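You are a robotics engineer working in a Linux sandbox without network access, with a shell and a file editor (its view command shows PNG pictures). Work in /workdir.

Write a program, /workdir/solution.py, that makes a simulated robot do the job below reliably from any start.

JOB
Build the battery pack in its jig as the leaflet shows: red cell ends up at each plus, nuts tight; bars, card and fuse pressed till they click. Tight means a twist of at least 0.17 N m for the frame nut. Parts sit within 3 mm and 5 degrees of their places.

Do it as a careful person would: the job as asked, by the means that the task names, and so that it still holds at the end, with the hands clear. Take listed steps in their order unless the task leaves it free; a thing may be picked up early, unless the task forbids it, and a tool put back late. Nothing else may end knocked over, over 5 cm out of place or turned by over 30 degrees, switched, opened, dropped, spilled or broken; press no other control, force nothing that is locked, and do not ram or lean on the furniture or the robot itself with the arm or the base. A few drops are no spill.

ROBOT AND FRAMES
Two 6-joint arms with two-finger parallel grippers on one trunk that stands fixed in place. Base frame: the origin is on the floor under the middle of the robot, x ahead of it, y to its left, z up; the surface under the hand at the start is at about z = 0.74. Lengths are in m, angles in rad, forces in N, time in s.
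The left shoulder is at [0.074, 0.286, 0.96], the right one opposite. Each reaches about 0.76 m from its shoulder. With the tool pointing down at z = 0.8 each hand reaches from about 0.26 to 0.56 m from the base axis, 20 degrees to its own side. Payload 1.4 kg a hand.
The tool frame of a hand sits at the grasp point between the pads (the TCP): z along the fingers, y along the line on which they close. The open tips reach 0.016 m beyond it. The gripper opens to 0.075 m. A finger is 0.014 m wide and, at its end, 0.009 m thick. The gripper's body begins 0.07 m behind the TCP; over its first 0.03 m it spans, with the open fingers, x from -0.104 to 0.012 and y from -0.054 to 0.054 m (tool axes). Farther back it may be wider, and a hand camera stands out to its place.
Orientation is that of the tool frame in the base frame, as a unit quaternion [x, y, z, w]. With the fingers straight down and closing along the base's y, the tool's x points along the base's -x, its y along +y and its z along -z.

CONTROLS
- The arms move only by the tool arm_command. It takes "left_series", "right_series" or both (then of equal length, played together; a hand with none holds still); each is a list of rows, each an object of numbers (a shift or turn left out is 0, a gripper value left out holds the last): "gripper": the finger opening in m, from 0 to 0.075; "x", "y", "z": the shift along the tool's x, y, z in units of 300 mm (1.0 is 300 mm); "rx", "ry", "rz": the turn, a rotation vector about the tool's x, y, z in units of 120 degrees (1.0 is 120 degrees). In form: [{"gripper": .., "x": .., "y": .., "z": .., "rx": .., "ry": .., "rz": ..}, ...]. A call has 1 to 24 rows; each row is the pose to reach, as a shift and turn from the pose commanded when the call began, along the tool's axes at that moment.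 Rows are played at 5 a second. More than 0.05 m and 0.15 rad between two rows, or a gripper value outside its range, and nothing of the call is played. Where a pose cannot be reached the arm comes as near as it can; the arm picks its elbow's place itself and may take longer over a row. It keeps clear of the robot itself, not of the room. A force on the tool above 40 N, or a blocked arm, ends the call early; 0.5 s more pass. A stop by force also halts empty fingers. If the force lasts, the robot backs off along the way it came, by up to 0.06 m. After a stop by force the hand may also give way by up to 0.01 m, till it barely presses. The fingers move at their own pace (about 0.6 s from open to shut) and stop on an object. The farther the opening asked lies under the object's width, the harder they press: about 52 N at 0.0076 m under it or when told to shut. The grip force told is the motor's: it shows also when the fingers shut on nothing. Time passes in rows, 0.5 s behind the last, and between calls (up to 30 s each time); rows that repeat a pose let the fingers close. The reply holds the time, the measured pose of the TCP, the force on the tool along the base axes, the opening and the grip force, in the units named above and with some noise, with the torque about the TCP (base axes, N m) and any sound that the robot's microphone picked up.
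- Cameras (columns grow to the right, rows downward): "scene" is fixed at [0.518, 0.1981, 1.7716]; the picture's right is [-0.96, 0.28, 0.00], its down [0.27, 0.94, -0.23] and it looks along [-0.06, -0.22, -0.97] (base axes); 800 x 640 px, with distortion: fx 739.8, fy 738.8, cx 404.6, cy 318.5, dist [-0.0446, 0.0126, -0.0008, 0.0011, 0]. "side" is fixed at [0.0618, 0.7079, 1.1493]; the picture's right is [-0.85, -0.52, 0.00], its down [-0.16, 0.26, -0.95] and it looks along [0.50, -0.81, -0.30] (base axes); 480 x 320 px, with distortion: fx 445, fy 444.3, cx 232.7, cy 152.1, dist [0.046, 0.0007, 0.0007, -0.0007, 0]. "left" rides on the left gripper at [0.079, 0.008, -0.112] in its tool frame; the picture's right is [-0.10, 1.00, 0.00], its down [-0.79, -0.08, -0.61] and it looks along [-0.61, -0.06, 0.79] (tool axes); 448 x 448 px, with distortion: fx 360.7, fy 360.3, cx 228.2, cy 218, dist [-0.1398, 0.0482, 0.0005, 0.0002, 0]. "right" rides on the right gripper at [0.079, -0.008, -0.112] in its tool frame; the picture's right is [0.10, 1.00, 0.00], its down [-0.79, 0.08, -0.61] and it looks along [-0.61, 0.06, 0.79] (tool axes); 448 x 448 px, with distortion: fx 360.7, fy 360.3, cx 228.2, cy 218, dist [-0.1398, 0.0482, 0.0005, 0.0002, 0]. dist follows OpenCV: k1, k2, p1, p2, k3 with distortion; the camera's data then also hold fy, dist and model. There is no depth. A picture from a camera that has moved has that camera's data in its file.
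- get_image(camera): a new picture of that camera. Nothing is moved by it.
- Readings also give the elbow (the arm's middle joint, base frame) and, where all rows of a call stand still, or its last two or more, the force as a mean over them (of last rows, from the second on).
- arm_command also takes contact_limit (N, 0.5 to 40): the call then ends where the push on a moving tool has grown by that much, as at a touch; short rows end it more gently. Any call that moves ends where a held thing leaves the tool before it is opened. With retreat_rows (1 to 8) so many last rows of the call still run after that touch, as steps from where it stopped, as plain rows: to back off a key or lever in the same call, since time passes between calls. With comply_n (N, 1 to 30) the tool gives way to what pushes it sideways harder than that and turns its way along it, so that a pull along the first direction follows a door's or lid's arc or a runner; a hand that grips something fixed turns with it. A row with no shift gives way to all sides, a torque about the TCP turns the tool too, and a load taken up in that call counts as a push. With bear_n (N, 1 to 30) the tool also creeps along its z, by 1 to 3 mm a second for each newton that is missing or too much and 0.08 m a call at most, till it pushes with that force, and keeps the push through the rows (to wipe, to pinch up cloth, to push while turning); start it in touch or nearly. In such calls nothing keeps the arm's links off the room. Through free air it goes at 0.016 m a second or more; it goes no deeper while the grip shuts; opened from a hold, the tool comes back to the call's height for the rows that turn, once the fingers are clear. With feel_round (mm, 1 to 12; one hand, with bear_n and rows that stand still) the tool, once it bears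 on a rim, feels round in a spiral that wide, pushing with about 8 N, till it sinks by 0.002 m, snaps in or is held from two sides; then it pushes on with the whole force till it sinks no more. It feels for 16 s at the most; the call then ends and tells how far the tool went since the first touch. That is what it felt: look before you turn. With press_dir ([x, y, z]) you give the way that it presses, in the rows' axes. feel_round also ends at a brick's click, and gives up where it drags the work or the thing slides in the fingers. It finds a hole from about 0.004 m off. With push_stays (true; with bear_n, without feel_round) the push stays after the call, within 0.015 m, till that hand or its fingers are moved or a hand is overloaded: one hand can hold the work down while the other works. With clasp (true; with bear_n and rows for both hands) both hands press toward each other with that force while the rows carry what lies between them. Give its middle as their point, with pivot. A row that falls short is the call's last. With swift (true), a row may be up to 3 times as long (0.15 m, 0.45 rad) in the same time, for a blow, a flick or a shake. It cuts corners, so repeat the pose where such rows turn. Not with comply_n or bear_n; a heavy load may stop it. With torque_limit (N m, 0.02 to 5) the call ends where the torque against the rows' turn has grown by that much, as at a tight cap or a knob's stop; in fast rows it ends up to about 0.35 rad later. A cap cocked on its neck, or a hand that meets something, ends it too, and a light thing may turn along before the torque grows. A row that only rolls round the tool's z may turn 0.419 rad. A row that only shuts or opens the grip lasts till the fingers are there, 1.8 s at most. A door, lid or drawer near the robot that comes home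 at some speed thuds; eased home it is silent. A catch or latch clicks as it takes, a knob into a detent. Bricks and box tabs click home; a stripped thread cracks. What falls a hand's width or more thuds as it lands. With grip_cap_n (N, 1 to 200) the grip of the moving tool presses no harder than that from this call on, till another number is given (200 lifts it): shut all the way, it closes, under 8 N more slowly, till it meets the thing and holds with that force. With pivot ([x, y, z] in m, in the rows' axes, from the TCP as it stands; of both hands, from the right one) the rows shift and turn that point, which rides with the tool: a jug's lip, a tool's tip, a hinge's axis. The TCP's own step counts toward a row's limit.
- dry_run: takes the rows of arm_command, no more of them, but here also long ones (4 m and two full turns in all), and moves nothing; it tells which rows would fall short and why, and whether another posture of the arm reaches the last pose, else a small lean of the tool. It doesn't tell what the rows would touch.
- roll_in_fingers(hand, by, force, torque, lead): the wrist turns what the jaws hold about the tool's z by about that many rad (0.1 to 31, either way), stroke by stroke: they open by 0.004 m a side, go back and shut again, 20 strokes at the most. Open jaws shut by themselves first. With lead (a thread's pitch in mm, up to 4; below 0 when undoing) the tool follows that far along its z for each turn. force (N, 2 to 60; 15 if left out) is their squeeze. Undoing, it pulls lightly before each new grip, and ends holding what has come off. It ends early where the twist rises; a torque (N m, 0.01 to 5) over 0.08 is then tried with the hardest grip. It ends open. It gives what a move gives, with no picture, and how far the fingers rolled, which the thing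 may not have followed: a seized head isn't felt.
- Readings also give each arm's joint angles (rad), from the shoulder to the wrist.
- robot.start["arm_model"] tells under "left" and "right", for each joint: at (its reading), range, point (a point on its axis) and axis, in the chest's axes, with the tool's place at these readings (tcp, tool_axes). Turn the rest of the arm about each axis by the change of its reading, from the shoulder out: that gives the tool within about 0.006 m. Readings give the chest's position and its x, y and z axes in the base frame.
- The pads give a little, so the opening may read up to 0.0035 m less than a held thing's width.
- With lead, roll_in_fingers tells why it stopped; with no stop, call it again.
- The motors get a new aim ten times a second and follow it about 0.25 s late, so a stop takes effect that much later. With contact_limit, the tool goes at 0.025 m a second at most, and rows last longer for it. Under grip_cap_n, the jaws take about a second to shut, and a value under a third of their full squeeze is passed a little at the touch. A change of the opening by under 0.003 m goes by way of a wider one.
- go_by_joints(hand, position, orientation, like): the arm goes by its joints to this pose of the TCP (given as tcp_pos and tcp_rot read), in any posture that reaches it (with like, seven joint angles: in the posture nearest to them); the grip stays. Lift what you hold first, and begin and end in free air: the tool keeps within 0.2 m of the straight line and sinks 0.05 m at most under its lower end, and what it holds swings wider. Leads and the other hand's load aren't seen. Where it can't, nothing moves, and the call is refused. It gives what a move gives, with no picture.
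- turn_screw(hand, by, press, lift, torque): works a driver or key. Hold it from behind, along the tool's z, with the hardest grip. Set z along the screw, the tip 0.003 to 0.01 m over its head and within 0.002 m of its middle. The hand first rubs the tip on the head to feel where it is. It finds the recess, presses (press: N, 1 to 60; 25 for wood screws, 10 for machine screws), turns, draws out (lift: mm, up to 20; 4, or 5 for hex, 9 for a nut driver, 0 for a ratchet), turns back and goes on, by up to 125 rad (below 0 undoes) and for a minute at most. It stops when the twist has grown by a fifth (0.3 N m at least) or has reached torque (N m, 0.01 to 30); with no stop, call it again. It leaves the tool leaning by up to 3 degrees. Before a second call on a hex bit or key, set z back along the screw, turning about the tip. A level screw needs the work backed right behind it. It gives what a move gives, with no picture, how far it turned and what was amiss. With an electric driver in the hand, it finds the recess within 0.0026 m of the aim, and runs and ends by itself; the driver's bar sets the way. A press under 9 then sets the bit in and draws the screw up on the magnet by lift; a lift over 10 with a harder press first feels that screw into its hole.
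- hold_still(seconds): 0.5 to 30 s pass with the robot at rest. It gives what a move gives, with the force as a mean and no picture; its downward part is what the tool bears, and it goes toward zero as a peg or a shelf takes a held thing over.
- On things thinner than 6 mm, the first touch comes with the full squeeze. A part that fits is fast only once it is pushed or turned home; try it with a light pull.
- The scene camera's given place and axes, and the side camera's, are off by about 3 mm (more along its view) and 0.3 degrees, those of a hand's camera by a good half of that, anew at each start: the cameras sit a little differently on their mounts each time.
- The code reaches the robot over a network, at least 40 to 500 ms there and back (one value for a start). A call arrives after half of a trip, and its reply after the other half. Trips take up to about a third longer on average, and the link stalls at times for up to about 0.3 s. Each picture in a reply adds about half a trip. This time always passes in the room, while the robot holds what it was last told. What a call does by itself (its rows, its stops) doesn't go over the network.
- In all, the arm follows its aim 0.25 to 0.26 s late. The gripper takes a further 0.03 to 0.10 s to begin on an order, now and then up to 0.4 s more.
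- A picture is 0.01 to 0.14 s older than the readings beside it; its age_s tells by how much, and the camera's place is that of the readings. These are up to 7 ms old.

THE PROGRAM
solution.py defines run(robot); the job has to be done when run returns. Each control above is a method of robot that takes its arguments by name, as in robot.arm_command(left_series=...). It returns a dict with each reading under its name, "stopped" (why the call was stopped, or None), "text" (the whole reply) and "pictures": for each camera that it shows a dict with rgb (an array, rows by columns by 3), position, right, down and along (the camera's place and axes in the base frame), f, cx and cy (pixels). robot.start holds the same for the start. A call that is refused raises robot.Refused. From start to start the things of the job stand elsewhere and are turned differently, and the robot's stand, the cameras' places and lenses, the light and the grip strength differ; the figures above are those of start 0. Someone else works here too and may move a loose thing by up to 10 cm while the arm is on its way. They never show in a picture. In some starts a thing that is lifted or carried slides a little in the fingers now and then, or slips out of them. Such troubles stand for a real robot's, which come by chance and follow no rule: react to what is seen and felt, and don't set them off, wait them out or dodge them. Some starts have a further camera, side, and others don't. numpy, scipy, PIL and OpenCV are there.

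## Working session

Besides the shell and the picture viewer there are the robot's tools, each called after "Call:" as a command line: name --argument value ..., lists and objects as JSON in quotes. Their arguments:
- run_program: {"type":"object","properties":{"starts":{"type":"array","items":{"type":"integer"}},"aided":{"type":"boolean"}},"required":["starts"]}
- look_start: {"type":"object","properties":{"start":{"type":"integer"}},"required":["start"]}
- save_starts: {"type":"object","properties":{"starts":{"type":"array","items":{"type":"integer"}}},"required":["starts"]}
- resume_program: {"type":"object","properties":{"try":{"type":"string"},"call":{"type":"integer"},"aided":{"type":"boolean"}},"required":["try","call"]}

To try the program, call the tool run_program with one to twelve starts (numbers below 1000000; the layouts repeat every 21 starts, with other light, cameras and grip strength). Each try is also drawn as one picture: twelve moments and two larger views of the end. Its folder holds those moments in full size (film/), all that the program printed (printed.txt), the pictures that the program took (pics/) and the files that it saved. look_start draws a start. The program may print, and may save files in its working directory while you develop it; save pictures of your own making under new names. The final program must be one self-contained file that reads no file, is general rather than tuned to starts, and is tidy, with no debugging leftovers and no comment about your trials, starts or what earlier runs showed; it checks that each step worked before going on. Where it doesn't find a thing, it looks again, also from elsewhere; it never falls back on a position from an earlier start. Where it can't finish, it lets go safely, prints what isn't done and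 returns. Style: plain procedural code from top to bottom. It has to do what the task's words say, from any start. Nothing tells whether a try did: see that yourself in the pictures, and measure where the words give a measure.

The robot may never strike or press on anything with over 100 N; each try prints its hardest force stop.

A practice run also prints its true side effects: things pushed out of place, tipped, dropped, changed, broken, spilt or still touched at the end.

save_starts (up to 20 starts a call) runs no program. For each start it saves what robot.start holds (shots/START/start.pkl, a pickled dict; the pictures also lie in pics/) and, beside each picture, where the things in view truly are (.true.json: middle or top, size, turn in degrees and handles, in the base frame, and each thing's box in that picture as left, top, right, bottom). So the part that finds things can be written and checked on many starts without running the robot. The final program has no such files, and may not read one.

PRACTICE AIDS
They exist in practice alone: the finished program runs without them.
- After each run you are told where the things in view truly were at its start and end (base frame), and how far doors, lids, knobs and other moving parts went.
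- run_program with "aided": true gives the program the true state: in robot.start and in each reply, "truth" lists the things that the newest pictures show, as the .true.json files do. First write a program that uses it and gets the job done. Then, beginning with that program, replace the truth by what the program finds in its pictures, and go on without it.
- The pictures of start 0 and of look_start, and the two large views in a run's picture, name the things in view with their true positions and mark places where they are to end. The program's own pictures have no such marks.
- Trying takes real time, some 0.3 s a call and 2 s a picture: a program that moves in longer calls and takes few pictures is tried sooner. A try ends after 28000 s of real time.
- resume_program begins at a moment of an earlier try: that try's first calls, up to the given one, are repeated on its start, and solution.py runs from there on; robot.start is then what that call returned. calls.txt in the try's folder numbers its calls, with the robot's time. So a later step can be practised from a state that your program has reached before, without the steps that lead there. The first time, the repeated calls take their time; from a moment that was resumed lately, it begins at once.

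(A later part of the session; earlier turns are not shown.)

Call:
run_program --starts '[332,353,344,365,329,331,317,318,347,341,315,319]'

```text
start 332: the program ran to its end; ended at 1653 s after 771 calls; force stops 0; side effects: none; picture: runs/034_start332/film.png
truly, at the start (base frame, m): 
truly, at the end (base frame, m): lower cell frame middle [0.37, 0.021, 0.796], turned -90.0 degrees; lithium cell middle [0.383, 0.009, 0.788], turned -167.0 degrees; lithium cell middle [0.383, -0.013, 0.788], turned 79.0 degrees; lithium cell middle [0.383, 0.032, 0.788], turned -30.0 degrees; lithium cell middle [0.383, -0.058, 0.788], turned -31.0 degrees; lithium cell middle [0.384, 0.099, 0.788], turned 23.0 degrees; lithium cell middle [0.384, 0.076, 0.788], turned -139.0 degrees; lithium cell middle [0.383, 0.054, 0.788], turned -30.0 degrees; lithium cell middle [0.382, -0.035, 0.788], turned -14.0 degrees; upper cell frame middle [0.383, 0.021, 0.819], turned -90.0 degrees; frame nut middle [0.383, -0.087, 0.834], turned 167.0 degrees; frame nut middle [0.384, 0.129, 0.834], turned 47.0 degrees; red link bar middle [0.383, 0.088, 0.83], turned -91.0 degrees; yellow link bar middle [0.383, 0.021, 0.83], turned 90.0 degrees; blue link bar middle [0.383, -0.047, 0.83], turned -91.0 degrees; protection card middle [0.351, -0.014, 0.776], turned -90.0 degrees
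hold 118, plus 55, plus 44, plus 48, plus 48, minu 46, minu 42, minu 40, minu 40, fram 165, nut 259, nut 333, blue 50, yell 117, red  51, card 73, fuse 116 | NOT DONE: [] real 2531

start 353: the program ran to its end; ended at 1659 s after 755 calls; force stops 0; side effects: none; picture: runs/034_start353/film.png
truly, at the start (base frame, m): 
truly, at the end (base frame, m): lower cell frame middle [0.371, 0.021, 0.796], turned -90.0 degrees; lithium cell middle [0.384, 0.01, 0.788], turned -167.0 degrees; lithium cell middle [0.384, -0.013, 0.788], turned 79.0 degrees; lithium cell middle [0.384, 0.032, 0.788], turned -30.0 degrees; lithium cell middle [0.384, -0.057, 0.788], turned -31.0 degrees; lithium cell middle [0.384, 0.099, 0.788], turned 23.0 degrees; lithium cell middle [0.384, 0.077, 0.788], turned -138.0 degrees; lithium cell middle [0.384, 0.055, 0.788], turned -29.0 degrees; lithium cell middle [0.384, -0.035, 0.788], turned -15.0 degrees; upper cell frame middle [0.384, 0.021, 0.819], turned -90.0 degrees; frame nut middle [0.384, -0.087, 0.834], turned 168.0 degrees; frame nut middle [0.384, 0.129, 0.834], turned 30.0 degrees; red link bar middle [0.384, 0.088, 0.83], turned 90.0 degrees; yellow link bar middle [0.384, 0.021, 0.83], turned 90.0 degrees; blue link bar middle [0.384, -0.046, 0.83], turned -90.0 degrees; protection card middle [0.352, -0.014, 0.776], turned -90.0 degrees
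hold 139, plus 71, plus 46, plus 50, plus 50, minu 43, minu 57, minu 43, minu 41, fram 93, nut 263, nut 308, blue 53, yell 116, red  73, card 55, fuse 148 | NOT DONE: [] real 2560

start 344: the program ran to its end; ended at 1545 s after 825 calls; force stops 0; side effects: none; picture: runs/034_start344/film.png
truly, at the start (base frame, m): 
truly, at the end (base frame, m): lower cell frame middle [0.321, -0.131, 0.796], turned -90.0 degrees; lithium cell middle [0.333, -0.075, 0.788], turned -15.0 degrees; lithium cell middle [0.334, -0.165, 0.788], turned -30.0 degrees; lithium cell middle [0.333, -0.12, 0.788], turned -15.0 degrees; lithium cell middle [0.334, -0.21, 0.788], turned -13.0 degrees; lithium cell middle [0.334, -0.053, 0.788], turned -109.0 degrees; lithium cell middle [0.333, -0.142, 0.788], turned -90.0 degrees; lithium cell middle [0.334, -0.098, 0.788], turned -15.0 degrees; lithium cell middle [0.334, -0.187, 0.788], turned 1.0 degrees; upper cell frame middle [0.333, -0.131, 0.819], turned -90.0 degrees; frame nut middle [0.333, -0.023, 0.834], turned -153.0 degrees; frame nut middle [0.334, -0.239, 0.834], turned 62.0 degrees; red link bar middle [0.333, -0.064, 0.83], turned -90.0 degrees; yellow link bar middle [0.333, -0.131, 0.83], turned 90.0 degrees; blue link bar middle [0.333, -0.199, 0.83], turned 90.0 degrees; protection card middle [0.302, -0.166, 0.776], turned -90.0 degrees
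hold 109, plus 42, plus 62, plus 37, plus 36, minu 81, minu 38, minu 50, minu 38, fram 39, nut 281, nut 236, blue 56, yell 48, red  147, card 105, fuse 134 | NOT DONE: [] real 2591

start 365: the program ran to its end; ended at 1226 s after 683 calls; force stops 0; side effects: none; picture: runs/034_start365/film.png
truly, at the start (base frame, m): 
truly, at the end (base frame, m): lower cell frame middle [0.321, -0.131, 0.796], turned -90.0 degrees; lithium cell middle [0.334, -0.075, 0.788], turned -15.0 degrees; lithium cell middle [0.334, -0.164, 0.788], turned -29.0 degrees; lithium cell middle [0.334, -0.119, 0.788], turned -15.0 degrees; lithium cell middle [0.334, -0.209, 0.788], turned -15.0 degrees; lithium cell middle [0.334, -0.053, 0.788], turned -33.0 degrees; lithium cell middle [0.334, -0.142, 0.788], turned -30.0 degrees; lithium cell middle [0.334, -0.097, 0.788], turned 0.0 degrees; lithium cell middle [0.334, -0.187, 0.788], turned 0.0 degrees; upper cell frame middle [0.334, -0.131, 0.819], turned -90.0 degrees; frame nut middle [0.334, -0.023, 0.834], turned -153.0 degrees; frame nut middle [0.334, -0.239, 0.834], turned 62.0 degrees; red link bar middle [0.334, -0.064, 0.83], turned -90.0 degrees; yellow link bar middle [0.334, -0.131, 0.83], turned 91.0 degrees; blue link bar middle [0.334, -0.198, 0.83], turned 90.0 degrees; protection card middle [0.302, -0.166, 0.776], turned -90.0 degrees
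hold 112, plus 37, plus 37, plus 34, plus 32, minu 35, minu 31, minu 34, minu 35, fram 40, nut 240, nut 221, blue 46, yell 47, red  40, card 65, fuse 132 | NOT DONE: [] real 2107

start 329: the program ran to its end; ended at 1307 s after 735 calls; force stops 0; side effects: none; picture: runs/034_start329/film.png
truly, at the start (base frame, m): 
truly, at the end (base frame, m): lower cell frame middle [0.32, -0.129, 0.796], turned -90.0 degrees; lithium cell middle [0.334, -0.073, 0.788], turned -15.0 degrees; lithium cell middle [0.333, -0.163, 0.788], turned -16.0 degrees; lithium cell middle [0.334, -0.095, 0.788], turned 0.0 degrees; lithium cell middle [0.333, -0.208, 0.788], turned -15.0 degrees; lithium cell middle [0.334, -0.051, 0.788], turned 12.0 degrees; lithium cell middle [0.333, -0.14, 0.788], turned -90.0 degrees; lithium cell middle [0.333, -0.118, 0.788], turned -15.0 degrees; lithium cell middle [0.333, -0.185, 0.788], turned 0.0 degrees; upper cell frame middle [0.333, -0.129, 0.819], turned -90.0 degrees; frame nut middle [0.333, -0.237, 0.834], turned 89.0 degrees; frame nut middle [0.334, -0.021, 0.834], turned -103.0 degrees; red link bar middle [0.334, -0.062, 0.83], turned 90.0 degrees; yellow link bar middle [0.333, -0.129, 0.83], turned 89.0 degrees; blue link bar middle [0.333, -0.196, 0.83], turned -90.0 degrees; protection card middle [0.301, -0.164, 0.776], turned -90.0 degrees
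hold 105, plus 36, plus 89, plus 34, plus 30, minu 31, minu 31, minu 30, minu 34, fram 64, nut 241, nut 278, blue 34, yell 30, red  29, card 55, fuse 150 | NOT DONE: [] real 2335

start 331: the program ran to its end; ended at 1331 s after 759 calls; force stops 0; side effects: none; picture: runs/034_start331/film.png
truly, at the start (base frame, m): 
truly, at the end (base frame, m): lower cell frame middle [0.371, 0.069, 0.796], turned -90.0 degrees; lithium cell middle [0.384, 0.148, 0.788], turned -150.0 degrees; lithium cell middle [0.384, 0.058, 0.788], turned -75.0 degrees; lithium cell middle [0.384, 0.081, 0.788], turned -30.0 degrees; lithium cell middle [0.384, -0.009, 0.788], turned -150.0 degrees; lithium cell middle [0.384, 0.126, 0.788], turned -28.0 degrees; lithium cell middle [0.384, 0.036, 0.788], turned -149.0 degrees; lithium cell middle [0.384, 0.103, 0.788], turned -29.0 degrees; lithium cell middle [0.384, 0.013, 0.788], turned -15.0 degrees; upper cell frame middle [0.384, 0.07, 0.819], turned -90.0 degrees; frame nut middle [0.384, 0.177, 0.834], turned -147.0 degrees; frame nut middle [0.384, -0.039, 0.834], turned 92.0 degrees; red link bar middle [0.384, 0.137, 0.83], turned -90.0 degrees; yellow link bar middle [0.384, 0.07, 0.83], turned 90.0 degrees; blue link bar middle [0.384, 0.002, 0.83], turned -90.0 degrees; protection card middle [0.352, 0.034, 0.776], turned -90.0 degrees
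hold 105, plus 30, plus 46, plus 34, plus 36, minu 37, minu 37, minu 36, minu 70, fram 36, nut 218, nut 256, blue 114, yell 35, red  68, card 75, fuse 91 | NOT DONE: [] real 2267

start 317: the program ran to its end; ended at 1263 s after 711 calls; force stops 0; side effects: none; picture: runs/034_start317/film.png
truly, at the start (base frame, m): 
truly, at the end (base frame, m): lower cell frame middle [0.371, 0.07, 0.796], turned -90.0 degrees; lithium cell middle [0.384, 0.149, 0.788], turned 166.0 degrees; lithium cell middle [0.384, 0.059, 0.788], turned -75.0 degrees; lithium cell middle [0.384, 0.082, 0.788], turned -30.0 degrees; lithium cell middle [0.384, -0.008, 0.788], turned -149.0 degrees; lithium cell middle [0.384, 0.126, 0.788], turned 33.0 degrees; lithium cell middle [0.384, 0.037, 0.788], turned -84.0 degrees; lithium cell middle [0.384, 0.104, 0.788], turned -30.0 degrees; lithium cell middle [0.384, 0.015, 0.788], turned -15.0 degrees; upper cell frame middle [0.384, 0.071, 0.819], turned -90.0 degrees; frame nut middle [0.384, 0.178, 0.834], turned 87.0 degrees; frame nut middle [0.384, -0.038, 0.834], turned -10.0 degrees; red link bar middle [0.384, 0.138, 0.83], turned 89.0 degrees; yellow link bar middle [0.384, 0.071, 0.83], turned -90.0 degrees; blue link bar middle [0.384, 0.003, 0.83], turned 90.0 degrees; protection card middle [0.352, 0.035, 0.776], turned -91.0 degrees
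hold 108, plus 35, plus 59, plus 35, plus 51, minu 54, minu 35, minu 32, minu 44, fram 63, nut 230, nut 241, blue 38, yell 36, red  40, card 65, fuse 93 | NOT DONE: [] real 2174

start 318: the program ran to its end; ended at 1758 s after 887 calls; force stops 0; side effects: none; picture: runs/034_start318/film.png
truly, at the start (base frame, m): 
truly, at the end (base frame, m): lower cell frame middle [0.371, -0.079, 0.796], turned -90.0 degrees; lithium cell middle [0.384, -0.023, 0.788], turned -15.0 degrees; lithium cell middle [0.384, -0.091, 0.788], turned -3.0 degrees; lithium cell middle [0.384, -0.068, 0.788], turned -14.0 degrees; lithium cell middle [0.383, -0.158, 0.788], turned -14.0 degrees; lithium cell middle [0.384, -0.001, 0.788], turned -62.0 degrees; lithium cell middle [0.384, -0.113, 0.788], turned -53.0 degrees; lithium cell middle [0.384, -0.046, 0.788], turned -15.0 degrees; lithium cell middle [0.384, -0.135, 0.788], turned 0.0 degrees; upper cell frame middle [0.384, -0.08, 0.819], turned -90.0 degrees; frame nut middle [0.384, 0.029, 0.834], turned 124.0 degrees; frame nut middle [0.383, -0.187, 0.834], turned 110.0 degrees; red link bar middle [0.384, -0.012, 0.83], turned 90.0 degrees; yellow link bar middle [0.384, -0.08, 0.83], turned -90.0 degrees; blue link bar middle [0.384, -0.147, 0.83], turned 90.0 degrees; protection card middle [0.352, -0.114, 0.776], turned -91.0 degrees
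hold 188, plus 49, plus 39, plus 174, plus 36, minu 42, minu 40, minu 40, minu 37, fram 49, nut 253, nut 277, blue 32, yell 39, red  46, card 61 | NOT DONE: ['fuse'] real 2785

start 347: the program ran to its end; ended at 2263 s after 1046 calls; force stops 0; side effects: none; picture: runs/034_start347/film.png
truly, at the start (base frame, m): 
truly, at the end (base frame, m): lower cell frame middle [0.371, -0.029, 0.796], turned -90.0 degrees; lithium cell middle [0.384, 0.027, 0.788], turned -148.0 degrees; lithium cell middle [0.384, -0.041, 0.788], turned -75.0 degrees; lithium cell middle [0.384, -0.017, 0.788], turned -14.0 degrees; lithium cell middle [0.384, -0.108, 0.788], turned -30.0 degrees; lithium cell middle [0.384, 0.049, 0.788], turned 176.0 degrees; lithium cell middle [0.384, -0.063, 0.788], turned -76.0 degrees; lithium cell middle [0.384, 0.004, 0.788], turned -14.0 degrees; lithium cell middle [0.384, -0.085, 0.788], turned -14.0 degrees; upper cell frame middle [0.384, -0.029, 0.819], turned -90.0 degrees; frame nut middle [0.384, -0.137, 0.834], turned -133.0 degrees; frame nut middle [0.384, 0.079, 0.834], turned 150.0 degrees; red link bar middle [0.384, 0.038, 0.83], turned -90.0 degrees; yellow link bar middle [0.384, -0.029, 0.83], turned -90.0 degrees; blue link bar middle [0.384, -0.096, 0.83], turned 90.0 degrees; protection card middle [0.352, -0.064, 0.776], turned -90.0 degrees
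hold 121, plus 48, plus 39, plus 32, plus 37, minu 55, minu 40, minu 36, minu 38, fram 78, nut 242, nut 252, blue 37, yell 30, red  48, card 115 | NOT DONE: ['fuse'] real 3576

start 341: the program ran to its end; ended at 2061 s after 1002 calls; force stops 0; side effects: pack yellow is still touched; picture: runs/034_start341/film.png
truly, at the start (base frame, m): 
truly, at the end (base frame, m): lower cell frame middle [0.37, -0.079, 0.796], turned -90.0 degrees; lithium cell middle [0.383, -0.023, 0.788], turned -15.0 degrees; lithium cell middle [0.383, -0.113, 0.788], turned -15.0 degrees; lithium cell middle [0.383, -0.068, 0.788], turned -14.0 degrees; lithium cell middle [0.383, -0.158, 0.788], turned -12.0 degrees; lithium cell middle [0.384, -0.001, 0.788], turned -114.0 degrees; lithium cell middle [0.383, -0.091, 0.788], turned -59.0 degrees; lithium cell middle [0.383, -0.046, 0.788], turned 0.0 degrees; lithium cell middle [0.383, -0.135, 0.788], turned 0.0 degrees; upper cell frame middle [0.383, -0.08, 0.819], turned -91.0 degrees; frame nut middle [0.382, -0.187, 0.834], turned 91.0 degrees; frame nut middle [0.384, 0.029, 0.834], turned 67.0 degrees; red link bar middle [0.604, -0.057, 0.748], turned -49.0 degrees; yellow link bar middle [0.388, -0.077, 0.834], turned -88.0 degrees; blue link bar middle [0.382, -0.147, 0.83], turned 89.0 degrees; protection card middle [0.5, -0.363, 0.763], turned -90.0 degrees
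hold 118, plus 83, plus 46, plus 37, plus 36, minu 35, minu 38, minu 41, minu 38, fram 105, nut 277, nut 1115, blue 36, CAP | NOT DONE: ['yellow bar', 'red bar', 'card', 'fuse'] real 3603

start 315: the program ran to its end; ended at 1429 s after 822 calls; force stops 0; side effects: none; picture: runs/034_start315/film.png
truly, at the start (base frame, m): 
truly, at the end (base frame, m): lower cell frame middle [0.421, -0.08, 0.796], turned -90.0 degrees; lithium cell middle [0.434, -0.024, 0.788], turned 16.0 degrees; lithium cell middle [0.433, -0.114, 0.788], turned -45.0 degrees; lithium cell middle [0.433, -0.069, 0.788], turned -14.0 degrees; lithium cell middle [0.433, -0.158, 0.788], turned -14.0 degrees; lithium cell middle [0.434, -0.001, 0.788], turned 46.0 degrees; lithium cell middle [0.434, -0.091, 0.788], turned -75.0 degrees; lithium cell middle [0.434, -0.046, 0.788], turned -15.0 degrees; lithium cell middle [0.433, -0.136, 0.788], turned 0.0 degrees; upper cell frame middle [0.434, -0.08, 0.819], turned -90.0 degrees; frame nut middle [0.433, -0.188, 0.834], turned 131.0 degrees; frame nut middle [0.434, 0.028, 0.834], turned -1.0 degrees; red link bar middle [0.434, -0.012, 0.83], turned -91.0 degrees; yellow link bar middle [0.434, -0.08, 0.83], turned 89.0 degrees; blue link bar middle [0.433, -0.147, 0.83], turned -90.0 degrees; protection card middle [0.402, -0.115, 0.776], turned -90.0 degrees
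hold 129, plus 42, plus 37, plus 32, plus 33, minu 45, minu 33, minu 45, minu 36, fram 156, nut 224, nut 241, blue 43, yell 45, red  36, card 80, fuse 165 | NOT DONE: [] real 2534

start 319: the program ran to its end; ended at 1613 s after 734 calls; force stops 0; side effects: none; picture: runs/034_start319/film.png
truly, at the start (base frame, m): 
truly, at the end (base frame, m): lower cell frame middle [0.371, -0.03, 0.796], turned -90.0 degrees; lithium cell middle [0.384, 0.026, 0.788], turned 7.0 degrees; lithium cell middle [0.384, -0.063, 0.788], turned 133.0 degrees; lithium cell middle [0.384, -0.018, 0.788], turned -14.0 degrees; lithium cell middle [0.384, -0.108, 0.788], turned -30.0 degrees; lithium cell middle [0.384, 0.049, 0.788], turned 0.0 degrees; lithium cell middle [0.384, -0.041, 0.788], turned -60.0 degrees; lithium cell middle [0.384, 0.004, 0.788], turned -30.0 degrees; lithium cell middle [0.384, -0.085, 0.788], turned -15.0 degrees; upper cell frame middle [0.384, -0.029, 0.819], turned -90.0 degrees; frame nut middle [0.384, 0.078, 0.834], turned -97.0 degrees; frame nut middle [0.384, -0.138, 0.834], turned -47.0 degrees; red link bar middle [0.384, 0.038, 0.83], turned 90.0 degrees; yellow link bar middle [0.384, -0.029, 0.83], turned 90.0 degrees; blue link bar middle [0.384, -0.097, 0.83], turned -90.0 degrees; protection card middle [0.352, -0.065, 0.776], turned -90.0 degrees
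hold 163, plus 70, plus 44, plus 44, plus 44, minu 42, minu 39, minu 45, minu 42, fram 82, nut 282, nut 281, blue 86, yell 40, red  48, card 146, fuse 108 | NOT DONE: [] real 2612
```

```bash
cd /workdir && cat ev.sh lg.sh && for r in 318 347; do echo == $r; grep -n "SEAT card" runs/034_start$r/log.txt; awk '/SEAT card/{f=1} f' runs/034_start$r/log.txt | grep -E "PICK|PUT|TROUBLE|THUMB|LOSE|DRAG|FETCH|in\?|SLID|search|CLEAR|AIM|EXCEP" | cut -c1-220 | head -90; done
```

```text
#!/bin/bash
# key events
/workdir/lg.sh $1 $2 $3 | grep -v "^  [0-9]* \(look\|dry\)\|^   search\|CHECKP\|^PROBE" | awk '!/^  [0-9]+ t/ || /bear_n|heard|FORCE|roll|blocked|reach/' | sed "s/ n[0-9]* d\[[^]]*\]//; s/{'contact_limit': 5}//; s/^ *//" | cut -c1-${W:-150} | uniq
#!/bin/bash
# lg.sh run [from] [to]
f=/workdir/runs/$1/log.txt; [ -f $f ] || f=/workdir/runs/$1/printed.txt
sed -e "s/; the commanded pose now lies on the row's line, as far along as the tool got//g; s/the force on the tool changed by as much as was asked/TOUCH/g; s/'grip_cap_n'/cap/; s/'torque_limit'/tl/; s/ {'contact_limit': 5}//; s/; the commanded pose is now the measured one//g; s/, 'press_dir': \[[^]]*\]//; s/stopped in row [0-9]* ([a-z]* hand): //g; s/stops so far: [0-9]*, the hardest at [0-9]* N//; s/np.float64//g; s/ (the readings are from after the stop)//g; s/it sank and bears again, or is held from two sides/SANK/g; s/the [a-z]* tool went since the first touch://; s/the force on the tool passed its limit at/FORCE/g; s/ arm_ / /; s/-0\.0\b/0/g; s/ 0\.0\b/ 0/g" $f | awk -v a=${2:-0} -v b=${3:-99999} '{ if ($1 ~ /^[0-9]+$/) n=$1+0; if (n>=a && n<=b) print }' | cut -c1-${W:-260}
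== 318
894:SEAT card 61 real 2216
FETCH fuse 0 0.3
LOSE fuse [697.2 -328.6 742.2]
TROUBLE the fingers missed the fuse
CLEAR HANDS
   search fuse 1.25 None [(np.float64(0.93), '[401.3 -202.6 846.1]', np.float64(-0.7)), (np.float64(0.83), '[396.9 -202.2 827.6]', np.float64(0.0))]
   search fuse 1 None [(np.float64(0.93), '[401.3 -202.6 846.1]', np.float64(-0.7)), (np.float64(0.83), '[396.9 -202.2 827.6]', np.float64(0.0))]
   search fuse 1.05 None [(np.float64(0.93), '[597.1 -127.8 742.2]', np.float64(0.0)), (np.float64(0.8), '[725.1 -319.8 746.2]', np.float64(0.0))]
   search fuse 1.05 None [(np.float64(0.85), '[727.1 -321.8 746.2]', np.float64(0.0)), (np.float64(0.68), '[727.1 -321.8 742.2]', np.float64(0.0))]
   search fuse 1.05 None []
   search fuse 1.05 None []
   search fuse 1.05 None [(np.float64(0.78), '[375.1 -519.8 742.1]', np.float64(0.0)), (np.float64(0.65), '[390.9 -562.2 742.1]', np.float64(0.0))]
   search fuse 1.05 None [(np.float64(0.85), '[348.0 -12.7 772.2]', np.float64(0.0)), (np.float64(0.61), '[350.5 -208.2 764.3]', np.float64(0.0))]
   search fuse 1.05 None [(np.float64(0.93), '[552.0 -154.8 762.9]', np.float64(0.0))]
   search fuse 1.05 None [(np.float64(0.65), '[329.4 -206.8 771.8]', np.float64(0.0)), (np.float64(0.64), '[329.0 -208.7 771.8]', np.float64(0.0))]
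   search fuse 1.05 None [(np.float64(0.92), '[372.5 15.9 759.6]', np.float64(0.0)), (np.float64(0.82), '[359.5 15.9 759.6]', np.float64(0.0))]
   search fuse 1.05 None [(np.float64(0.78), '[341.1 -562.2 741.5]', np.float64(0.0)), (np.float64(0.65), '[341.1 -562.2 745.5]', np.float64(0.0))]
   search fuse 1.05 None [(np.float64(0.89), '[345.0 -152.1 752.7]', np.float64(0.0)), (np.float64(0.78), '[345.0 -134.6 756.7]', np.float64(0.0))]
   search fuse 1.05 None []
   search fuse 1.05 None [(np.float64(1.01), '[387.2 15.9 759.7]', np.float64(0.0)), (np.float64(0.94), '[355.5 15.9 759.7]', np.float64(0.0))]
   search fuse 1.05 None [(np.float64(0.85), '[343.4 61.6 843.9]', np.float64(0.0)), (np.float64(0.78), '[349.7 -5.8 775.9]', np.float64(0.0))]
   search fuse 1.05 None []
TROUBLE no fuse is to be seen
CLEAR HANDS
   search fuse 1.25 None [(np.float64(0.89), '[401.4 -202.6 845.9]', np.float64(-0.7)), (np.float64(0.83), '[397.0 -202.2 827.4]', np.float64(0.0))]
   search fuse 1 None [(np.float64(0.89), '[401.4 -202.6 845.9]', np.float64(-0.7)), (np.float64(0.83), '[397.0 -202.2 827.4]', np.float64(0.0))]
   search fuse 1.05 None [(np.float64(0.89), '[597.1 -127.8 741.6]', np.float64(0.0)), (np.float64(0.54), '[682.9 -326.2 745.6]', np.float64(0.0))]
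   search fuse 1.05 None [(np.float64(0.91), '[727.1 -321.8 745.6]', np.float64(0.0)), (np.float64(0.71), '[727.1 -321.8 741.6]', np.float64(0.0))]
   search fuse 1.05 None [(np.float64(0.67), '[597.1 -137.8 745.6]', np.float64(0.0))]
   search fuse 1.05 None [(np.float64(0.61), '[344.3 -178.9 775.9]', np.float64(0.0))]
   search fuse 1.05 None [(np.float64(0.78), '[375.1 -519.8 741.6]', np.float64(0.0)), (np.float64(0.64), '[390.9 -562.2 741.6]', np.float64(0.0))]
   search fuse 1.05 None [(np.float64(0.87), '[347.5 -14.4 772.0]', np.float64(0.0)), (np.float64(0.81), '[347.5 -14.4 776.0]', np.float64(0.0))]
   search fuse 1.05 None [(np.float64(0.62), '[725.1 -318.2 745.6]', np.float64(0.0))]
   search fuse 1.05 None [(np.float64(0.83), '[385.4 -204.8 759.8]', np.float64(0.0)), (np.float64(0.76), '[385.4 -204.8 763.8]', np.float64(0.0))]
   search fuse 1.05 None [(np.float64(0.95), '[374.5 15.8 759.6]', np.float64(0.0)), (np.float64(0.86), '[385.7 17.6 759.6]', np.float64(0.0))]
   search fuse 1.05 None [(np.float64(0.83), '[328.0 -573.3 741.5]', np.float64(0.0)), (np.float64(0.73), '[328.0 -573.3 745.5]', np.float64(0.0))]
   search fuse 1.05 None [(np.float64(0.97), '[319.8 13.6 766.9]', np.float64(-0.5)), (np.float64(0.81), '[325.4 -149.2 798.5]', np.float64(-0.6))]
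   search fuse 1.05 None []
   search fuse 1.05 None [(np.float64(0.98), '[387.0 15.8 759.5]', np.float64(0.0)), (np.float64(0.9), '[387.0 15.8 763.5]', np.float64(0.0))]
   search fuse 1.05 None [(np.float64(0.85), '[350.0 -6.9 771.8]', np.float64(0.0)), (np.float64(0.82), '[352.7 52.9 831.4]', np.float64(0.0))]
   search fuse 1.05 None [(np.float64(0.69), '[347.1 -26.6 752.7]', np.float64(0.0))]
TROUBLE no fuse is to be seen
CLEAR HANDS
   search fuse 1.25 None [(np.float64(0.92), '[401.4 -202.6 845.8]', np.float64(-0.7)), (np.float64(0.83), '[397.0 -202.2 827.4]', np.float64(0.0))]
   search fuse 1 None [(np.float64(0.92), '[401.4 -202.6 845.8]', np.float64(-0.7)), (np.float64(0.83), '[397.0 -202.2 827.4]', np.float64(0.0))]
TROUBLE no fuse is to be seen
CLEAR HANDS
   search fuse 1.25 None [(np.float64(0.93), '[401.4 -202.6 845.8]', np.float64(-0.7)), (np.float64(0.82), '[397.0 -202.2 827.4]', np.float64(0.0))]
   search fuse 1 None [(np.float64(0.93), '[401.4 -202.6 845.8]', np.float64(-0.7)), (np.float64(0.82), '[397.0 -202.2 827.4]', np.float64(0.0))]
TROUBLE no fuse is to be seen
CLEAR HANDS
   search fuse 1.25 None [(np.float64(0.92), '[401.4 -202.6 845.8]', np.float64(-0.7)), (np.float64(0.84), '[397.0 -202.2 827.4]', np.float64(0.0))]
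   search fuse 1 None [(np.float64(0.92), '[401.4 -202.6 845.8]', np.float64(-0.7)), (np.float64(0.84), '[397.0 -202.2 827.4]', np.float64(0.0))]
TROUBLE no fuse is to be seen
CLEAR HANDS
   search fuse 1.25 None [(np.float64(0.93), '[401.4 -202.6 845.8]', np.float64(-0.7)), (np.float64(0.83), '[397.0 -202.2 827.4]', np.float64(0.0))]
   search fuse 1 None [(np.float64(0.93), '[401.4 -202.6 845.8]', np.float64(-0.7)), (np.float64(0.83), '[397.0 -202.2 827.4]', np.float64(0.0))]
TROUBLE no fuse is to be seen
CLEAR HANDS
   search fuse 1.25 None [(np.float64(0.93), '[401.4 -202.6 845.8]', np.float64(-0.7)), (np.float64(0.83), '[397.0 -202.2 827.4]', np.float64(0.0))]
   search fuse 1 None [(np.float64(0.93), '[401.4 -202.6 845.8]', np.float64(-0.7)), (np.float64(0.83), '[397.0 -202.2 827.4]', np.float64(0.0))]
TROUBLE no fuse is to be seen
CLEAR HANDS
   search fuse 1.25 None [(np.float64(0.93), '[401.4 -202.6 845.8]', np.float64(-0.7)), (np.float64(0.85), '[397.0 -202.2 827.4]', np.float64(0.0))]
   search fuse 1 None [(np.float64(0.93), '[401.4 -202.6 845.8]', np.float64(-0.7)), (np.float64(0.85), '[397.0 -202.2 827.4]', np.float64(0.0))]
TROUBLE no fuse is to be seen
CLEAR HANDS
   search fuse 1.25 None [(np.float64(0.91), '[401.4 -202.6 845.8]', np.float64(-0.7)), (np.float64(0.83), '[397.0 -202.2 827.4]', np.float64(0.0))]
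   search fuse 1 None [(np.float64(0.91), '[401.4 -202.6 845.8]', np.float64(-0.7)), (np.float64(0.83), '[397.0 -202.2 827.4]', np.float64(0.0))]
TROUBLE no fuse is to be seen
CLEAR HANDS
   search fuse 1.25 None [(np.float64(0.93), '[401.4 -202.6 845.8]', np.float64(-0.7)), (np.float64(0.83), '[397.0 -202.2 827.4]', np.float64(0.0))]
   search fuse 1 None [(np.float64(0.93), '[401.4 -202.6 845.8]', np.float64(-0.7)), (np.float64(0.83), '[397.0 -202.2 827.4]', np.float64(0.0))]
TROUBLE no fuse is to be seen
CLEAR HANDS
   search fuse 1.25 None [(np.float64(0.81), '[397.0 -202.2 827.4]', np.float64(0.0)), (np.float64(0.74), '[399.6 14.7 759.6]', np.float64(0.0))]
   search fuse 1 None [(np.float64(0.81), '[397.0 -202.2 827.4]', np.float64(0.0)), (np.float64(0.74), '[399.6 14.7 759.6]', np.float64(0.0))]
TROUBLE no fuse is to be seen
CLEAR HANDS
   search fuse 1.25 None [(np.float64(0.93), '[401.4 -202.6 845.8]', np.float64(-0.7)), (np.float64(0.82), '[397.0 -202.2 827.4]', np.float64(0.0))]
   search fuse 1 None [(np.float64(0.93), '[401.4 -202.6 845.8]', np.float64(-0.7)), (np.float64(0.82), '[397.0 -202.2 827.4]', np.float64(0.0))]
TROUBLE no fuse is to be seen
CLEAR HANDS
   search fuse 1.25 None [(np.float64(0.91), '[401.4 -202.6 845.8]', np.float64(-0.7)), (np.float64(0.84), '[397.0 -202.2 827.4]', np.float64(0.0))]
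   search fuse 1 None [(np.float64(0.91), '[401.4 -202.6 845.8]', np.float64(-0.7)), (np.float64(0.84), '[397.0 -202.2 827.4]', np.float64(0.0))]
TROUBLE no fuse is to be seen
CLEAR HANDS
   search fuse 1.25 None [(np.float64(0.92), '[401.4 -202.6 845.8]', np.float64(-0.7)), (np.float64(0.83), '[397.0 -202.2 827.4]', np.float64(0.0))]
   search fuse 1 None [(np.float64(0.92), '[401.4 -202.6 845.8]', np.float64(-0.7)), (np.float64(0.83), '[397.0 -202.2 827.4]', np.float64(0.0))]
TROUBLE no fuse is to be seen
CLEAR HANDS
== 347
759:SEAT card 115 real 2101
PICK w28 to node lean 0.00 fuse right at[410.0 -341.1 744.4] cost 33.1 pitch 15/15 pad[-7.6 0.0 22.0]
PUT fuse [376.0 -294.8 744.4]
PICK w28 to holder lean 0.27 fuse right at[376.8 -295.0 744.4] cost 23.6 pitch -10/80 pad[-5.2 0.0 26.0]
    AIM [-1.2 0.0] 12.2
      in? True fuse out 10.0 [-0.2 0.3 9.1][0.6 14.6 -0.6]
   search fuse 0.8 True [(np.float64(1.16), '[353.2 37.3 767.6]', np.float64(1.0)), (np.float64(1.08), '[354.3 37.0 762.5]', np.float64(1.0))]
      in? False fuse out 9.9 [-2.0 0.3 9.1][0.6 14.9 -0.4]
      in? False fuse out 9.9 [-2.0 0.3 9.1][0.6 14.9 -0.4]
PICK w28 to holder lean 0.17 fuse right at[352.4 37.3 767.6] cost 24.4 pitch 60/75 pad[-3.0 0.0 26.0]
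TROUBLE the fuse holds against a pull
CLEAR HANDS
      in? False fuse out 11.6 [-3.1 1.1 10.7][0.8 14.8 0.3]
      in? False fuse out 11.6 [-3.1 1.1 10.7][0.8 14.8 0.3]
PICK w28 to holder lean 0.17 fuse right at[351.4 38.3 769.3] cost 36.1 pitch 60/75 pad[-3.0 0.0 26.0]
LOSE fuse [353.7 37.3 770.2]
TROUBLE the fingers missed the fuse
CLEAR HANDS
   search fuse 1.25 None [(np.float64(0.84), '[403.0 97.5 762.6]', np.float64(0.0)), (np.float64(0.79), '[501.1 -297.0 746.1]', np.float64(1.0))]
   search fuse 1 None [(np.float64(0.84), '[403.0 97.5 762.6]', np.float64(0.0)), (np.float64(0.79), '[501.1 -297.0 746.1]', np.float64(1.0))]
   search fuse 1.05 True [(np.float64(1.05), '[341.1 37.1 774.3]', np.float64(0.0)), (np.float64(0.99), '[354.3 37.1 767.6]', np.float64(1.0))]
      in? False fuse out 16.6 [-6.8 1.1 16.0][0.4 91.3 -0.1]
LOSE fuse [347.6 38.2 774.7]
TROUBLE the fuse cannot be reached
CLEAR HANDS
   search fuse 1.25 None [(np.float64(0.81), '[403.0 97.5 762.6]', np.float64(0.0)), (np.float64(0.79), '[501.1 -297.0 746.1]', np.float64(1.0))]
   search fuse 1 None [(np.float64(0.81), '[403.0 97.5 762.6]', np.float64(0.0)), (np.float64(0.79), '[501.1 -297.0 746.1]', np.float64(1.0))]
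   search fuse 1.05 None [(np.float64(1.03), '[340.9 37.1 774.2]', np.float64(0.0)), (np.float64(0.86), '[354.2 37.1 760.6]', np.float64(1.0))]
   search fuse 1.05 None [(np.float64(1.04), '[340.9 37.1 774.2]', np.float64(0.0)), (np.float64(0.99), '[354.1 37.1 767.6]', np.float64(1.0))]
   search fuse 1.05 None [(np.float64(0.69), '[355.0 102.2 774.4]', np.float64(-0.0)), (np.float64(0.67), '[376.6 98.9 766.6]', np.float64(0.0))]
   search fuse 1.05 None [(np.float64(0.72), '[374.4 98.9 762.6]', np.float64(0.0)), (np.float64(0.66), '[374.4 98.9 766.6]', np.float64(0.0))]
   search fuse 1.05 None [(np.float64(0.7), '[349.5 -2.8 778.4]', np.float64(0.0)), (np.float64(0.6), '[313.2 9.0 759.7]', np.float64(0.0))]
   search fuse 1.05 None [(np.float64(0.93), '[396.6 -121.2 766.7]', np.float64(0.0)), (np.float64(0.63), '[351.6 -122.5 774.3]', np.float64(0.0))]
   search fuse 1.05 None []
   search fuse 1.05 None []
   search fuse 1.05 None [(np.float64(0.86), '[331.8 114.6 762.6]', np.float64(0.0)), (np.float64(0.81), '[356.8 155.3 830.5]', np.float64(0.0))]
   search fuse 1.05 None [(np.float64(0.72), '[347.8 110.9 778.4]', np.float64(0.0)), (np.float64(0.51), '[308.9 86.0 752.5]', np.float64(0.6))]
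   search fuse 1.05 None []
   search fuse 1.05 None []
   search fuse 1.05 None [(np.float64(0.61), '[349.5 -146.4 778.3]', np.float64(0.0)), (np.float64(0.58), '[349.5 -146.4 774.3]', np.float64(0.0))]
   search fuse 1.05 None []
   search fuse 1.05 None [(np.float64(0.75), '[557.3 -215.9 765.5]', np.float64(0.0)), (np.float64(0.61), '[687.6 -472.0 744.4]', np.float64(0.0))]
   search fuse 1.05 True [(np.float64(1.16), '[331.7 -592.7 744.4]', np.float64(0.0)), (np.float64(0.96), '[331.7 -592.7 748.4]', np.float64(0.0))]
      in? False fuse out -13.6 [-13.8 -632.8 -14.9][-67.9 70.0 67.7]
LOSE fuse [338.0 -595.4 744.4]
TROUBLE the fuse cannot be reached
CLEAR HANDS
   search fuse 1.25 None [(np.float64(0.84), '[403.1 -125.1 762.6]', np.float64(0.0)), (np.float64(0.83), '[403.0 97.5 762.5]', np.float64(0.0))]
   search fuse 1 None [(np.float64(0.84), '[403.1 -125.1 762.6]', np.float64(0.0)), (np.float64(0.83), '[403.0 97.5 762.5]', np.float64(0.0))]
   search fuse 1.05 None [(np.float64(0.52), '[349.1 -474.2 748.4]', np.float64(0.0))]
   search fuse 1.05 None [(np.float64(0.9), '[554.9 -311.7 761.3]', np.float64(0.0)), (np.float64(0.86), '[554.4 -312.8 761.3]', np.float64(0.0))]
   search fuse 1.05 None [(np.float64(0.86), '[557.5 -219.4 765.5]', np.float64(0.0)), (np.float64(0.39), '[682.3 -461.1 744.4]', np.float64(0.0))]
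   search fuse 1.05 None []
   search fuse 1.05 None [(np.float64(0.73), '[349.0 -142.9 774.3]', np.float64(0.0)), (np.float64(0.68), '[554.9 -297.1 746.0]', np.float64(1.0))]
   search fuse 1.05 None [(np.float64(0.8), '[546.2 -79.7 775.3]', np.float64(-0.6)), (np.float64(0.42), '[685.6 -494.0 744.4]', np.float64(0.0))]
   search fuse 1.05 None [(np.float64(0.69), '[398.7 -121.2 766.6]', np.float64(0.0)), (np.float64(0.59), '[309.5 49.2 755.4]', np.float64(0.6))]
   search fuse 1.05 None [(np.float64(0.82), '[343.2 -129.3 834.5]', np.float64(0.0)), (np.float64(0.78), '[390.6 -124.9 766.6]', np.float64(0.0))]
   search fuse 1.05 None []
   search fuse 1.05 None [(np.float64(1.04), '[340.7 37.4 774.2]', np.float64(0.0)), (np.float64(1.01), '[354.0 37.4 767.6]', np.float64(1.0))]
   search fuse 1.05 True [(np.float64(1.06), '[340.8 37.5 774.2]', np.float64(0.0)), (np.float64(0.85), '[354.0 37.4 760.6]', np.float64(1.0))]
      in? False fuse out 16.2 [-6.8 0.2 15.7][-0.2 90.1 0.5]
LOSE fuse [347.3 37.7 774.2]
TROUBLE the fuse cannot be reached
CLEAR HANDS
   search fuse 1.25 None [(np.float64(0.84), '[403.1 -125.1 762.7]', np.float64(0.0)), (np.float64(0.82), '[403.0 97.5 762.6]', np.float64(0.0))]
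   search fuse 1 None [(np.float64(0.84), '[403.1 -125.1 762.7]', np.float64(0.0)), (np.float64(0.82), '[403.0 97.5 762.6]', np.float64(0.0))]
   search fuse 1.05 None [(np.float64(1.02), '[340.8 37.5 774.2]', np.float64(0.0)), (np.float64(0.78), '[326.9 27.2 830.0]', np.float64(0.6))]
   search fuse 1.05 None [(np.float64(1.03), '[340.8 37.5 774.2]', np.float64(0.0)), (np.float64(0.95), '[354.1 37.4 767.6]', np.float64(1.0))]
   search fuse 1.05 None [(np.float64(0.86), '[361.4 37.4 774.1]', np.float64(0.0)), (np.float64(0.67), '[349.4 -6.1 778.4]', np.float64(0.0))]
   search fuse 1.05 None [(np.float64(0.49), '[353.6 102.1 774.4]', np.float64(0.0)), (np.float64(0.45), '[351.5 102.1 774.4]', np.float64(0.0))]
   search fuse 1.05 None [(np.float64(0.81), '[390.8 -123.2 766.7]', np.float64(0.0)), (np.float64(0.63), '[420.8 -147.8 747.0]', np.float64(0.6))]
   search fuse 1.05 None [(np.float64(0.89), '[351.0 -84.9 755.7]', np.float64(0.0)), (np.float64(0.81), '[351.0 -84.9 759.7]', np.float64(0.0))]
   search fuse 1.05 None []
   search fuse 1.05 None [(np.float64(0.86), '[557.9 -69.8 765.6]', np.float64(0.0))]
   search fuse 1.05 None [(np.float64(0.82), '[329.6 114.6 762.6]', np.float64(0.0)), (np.float64(0.62), '[329.6 114.6 766.6]', np.float64(0.0))]
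   search fuse 1.05 None [(np.float64(0.59), '[309.0 83.9 752.4]', np.float64(0.6))]
   search fuse 1.05 None [(np.float64(0.95), '[564.3 -204.8 760.8]', np.float64(0.2))]
   search fuse 1.05 None []
   search fuse 1.05 None [(np.float64(0.76), '[351.4 -136.4 774.3]', np.float64(0.0)), (np.float64(0.68), '[349.5 -137.2 774.3]', np.float64(0.0))]
   search fuse 1.05 None [(np.float64(0.76), '[309.1 -88.5 751.9]', np.float64(0.6)), (np.float64(0.64), '[283.1 -128.2 748.5]', np.float64(0.0))]
   search fuse 1.05 None [(np.float64(0.76), '[557.6 -216.1 765.6]', np.float64(0.0))]
   search fuse 1.05 True [(np.float64(1.15), '[331.7 -590.7 744.5]', np.float64(0.0)), (np.float64(0.98), '[554.1 -311.1 765.4]', np.float64(0.0))]
      in? False fuse out -13.6 [-14.1 -632.2 -14.9][-67.7 70.1 67.6]
LOSE fuse [337.0 -594.5 744.5]
TROUBLE the fuse cannot be reached
CLEAR HANDS
   search fuse 1.25 None [(np.float64(0.81), '[500.3 -296.9 746.0]', np.float64(1.0)), (np.float64(0.8), '[403.1 -125.0 762.7]', np.float64(0.0))]
   search fuse 1 None [(np.float64(0.81), '[500.3 -296.9 746.0]', np.float64(1.0)), (np.float64(0.8), '[403.1 -125.0 762.7]', np.float64(0.0))]
   search fuse 1.05 None []
   search fuse 1.05 None [(np.float64(1.04), '[554.1 -312.9 765.4]', np.float64(0.0)), (np.float64(0.96), '[554.7 -311.7 761.4]', np.float64(0.0))]
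   search fuse 1.05 None [(np.float64(0.36), '[682.3 -461.1 744.4]', np.float64(0.0))]
```

```bash
cd /workdir && awk '/SEAT fram/{f=1} f' runs/034_start341/log.txt | grep -nE "SEAT|PICK|PUT|TROUBLE|THUMB|LOSE|DRAG|FETCH|SLID|search|CLEAR|AIM|EXCEP" | cut -c1-220 | head -120
```

```text
1:SEAT fram 105 real 926
2:PICK w23 to holder lean 0.00 nut left at[352.4 177.0 737.1] cost 0.1 pitch 15/15 pad[-0.0 -0.0 11.0]
15:TROUBLE the nut slipped out of the fingers
16:CLEAR HANDS
17:LOSE nut [366.2 129.8 831.3]
21:   search nut 1.25 None [(np.float64(1.11), '[352.1 170.5 742.5]', np.float64(0.6)), (np.float64(1.03), '[346.0 164.0 737.3]', np.float64(1.0))]
22:   search nut 1 True [(np.float64(1.11), '[352.1 170.5 742.5]', np.float64(0.6)), (np.float64(1.03), '[346.0 164.0 737.3]', np.float64(1.0))]
24:PICK w23 to holder lean 0.00 nut left at[380.3 118.9 737.3] cost 0.3 pitch 10/10 pad[0.0 0.0 11.0]
36:    AIM [0.0 0.0] 13.9
149:SEAT nut 277 real 1378
150:PICK w23 to holder lean 0.00 nut right at[346.7 171.0 743.1] cost 1.6 pitch 37/-15 pad[-0.0 0.0 11.0]
155:   search nut 1.05 True [(np.float64(1.02), '[348.4 175.5 742.9]', np.float64(0.6)), (np.float64(1.0), '[346.5 170.5 743.2]', np.float64(0.6))]
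164:    AIM [0.0 0.0] 13.9
181:    AIM [0.0 0.0] 14.1
194:    AIM [-1.3 0.0] 14.1
212:    AIM [1.3 0.0] 14.1
226:    AIM [0.0 1.2] 14.1
240:    AIM [0.0 -1.2] 14.1
256:TROUBLE the nut does not go into its place
257:CLEAR HANDS
259:PUT nut [400.0 -260.0 737.8]
273:PICK w23 to holder lean 0.00 nut right at[399.2 -258.8 737.8] cost 0.0 pitch 10/11 pad[0.0 0.0 11.0]
284:    AIM [0.0 0.0] 13.9
299:    AIM [0.0 0.0] 13.9
315:    AIM [-1.3 0.0] 13.9
332:    AIM [1.3 0.0] 13.9
349:    AIM [0.0 1.2] 13.9
367:    AIM [0.0 -1.2] 13.9
388:TROUBLE the nut does not go into its place
389:CLEAR HANDS
391:PUT nut [440.0 -240.0 737.4]
404:PICK w23 to holder lean 0.00 nut right at[439.7 -240.5 737.4] cost 0.1 pitch 10/10 pad[0.0 0.0 11.0]
415:    AIM [0.0 0.0] 13.9
416:      SLID nut 1.4
432:    AIM [0.0 0.0] 13.9
452:    AIM [-1.3 0.0] 13.9
469:    AIM [1.3 0.0] 13.9
490:    AIM [0.0 1.2] 14.1
509:    AIM [0.0 -1.2] 14.2
525:TROUBLE the nut does not go into its place
526:CLEAR HANDS
528:PUT nut [379.0 -260.0 738.5]
542:PICK w23 to holder lean 0.00 nut right at[377.8 -262.0 738.5] cost 0.1 pitch 6/10 pad[0.0 0.0 11.0]
553:    AIM [0.0 0.0] 13.9
555:TROUBLE the nut has shifted too far in the fingers
556:CLEAR HANDS
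558:PUT nut [380.0 -260.0 737.7]
560:      SLID nut 6.0
573:PICK w23 to holder lean 0.00 nut right at[379.9 -256.3 737.6] cost 0.1 pitch 10/10 pad[0.0 0.0 11.0]
584:    AIM [0.0 0.0] 13.9
585:      SLID nut 1.4
598:      SLID nut 6.0
602:    AIM [0.0 0.0] 13.9
620:    AIM [-1.3 0.0] 13.9
634:      SLID nut 1.4
638:    AIM [1.3 0.0] 13.9
657:LOSE nut [390.4 -181.5 832.3]
659:TROUBLE the nut is not where it was
660:CLEAR HANDS
662:   search nut 1.25 True [(np.float64(1.29), '[462.0 -140.0 737.6]', np.float64(1.0)), (np.float64(0.93), '[468.1 -133.5 742.9]', np.float64(0.6))]
664:PICK w23 to holder lean 0.00 nut right at[461.5 -140.0 737.6] cost 1.1 pitch 15/15 pad[-0.0 0.0 13.0]
668:   search nut 1.05 None []
677:    AIM [0.0 0.0] 13.9
804:SEAT nut 1115 real 3448
805:PICK w16 to holder lean 0.00 blue bar right at[296.8 -134.3 737.7] cost 0.1 pitch 10/10 pad[0.0 0.0 15.0]
816:    AIM [0.0 0.0] 3.9
834:SEAT blue 36 real 3496
835:PICK w16 to holder lean 0.00 yellow bar right at[690.0 -349.2 737.7] cost 13.9 pitch 55/55 pad[0.0 12.0 17.5]
850:    AIM [0.0 0.0] 3.9
```

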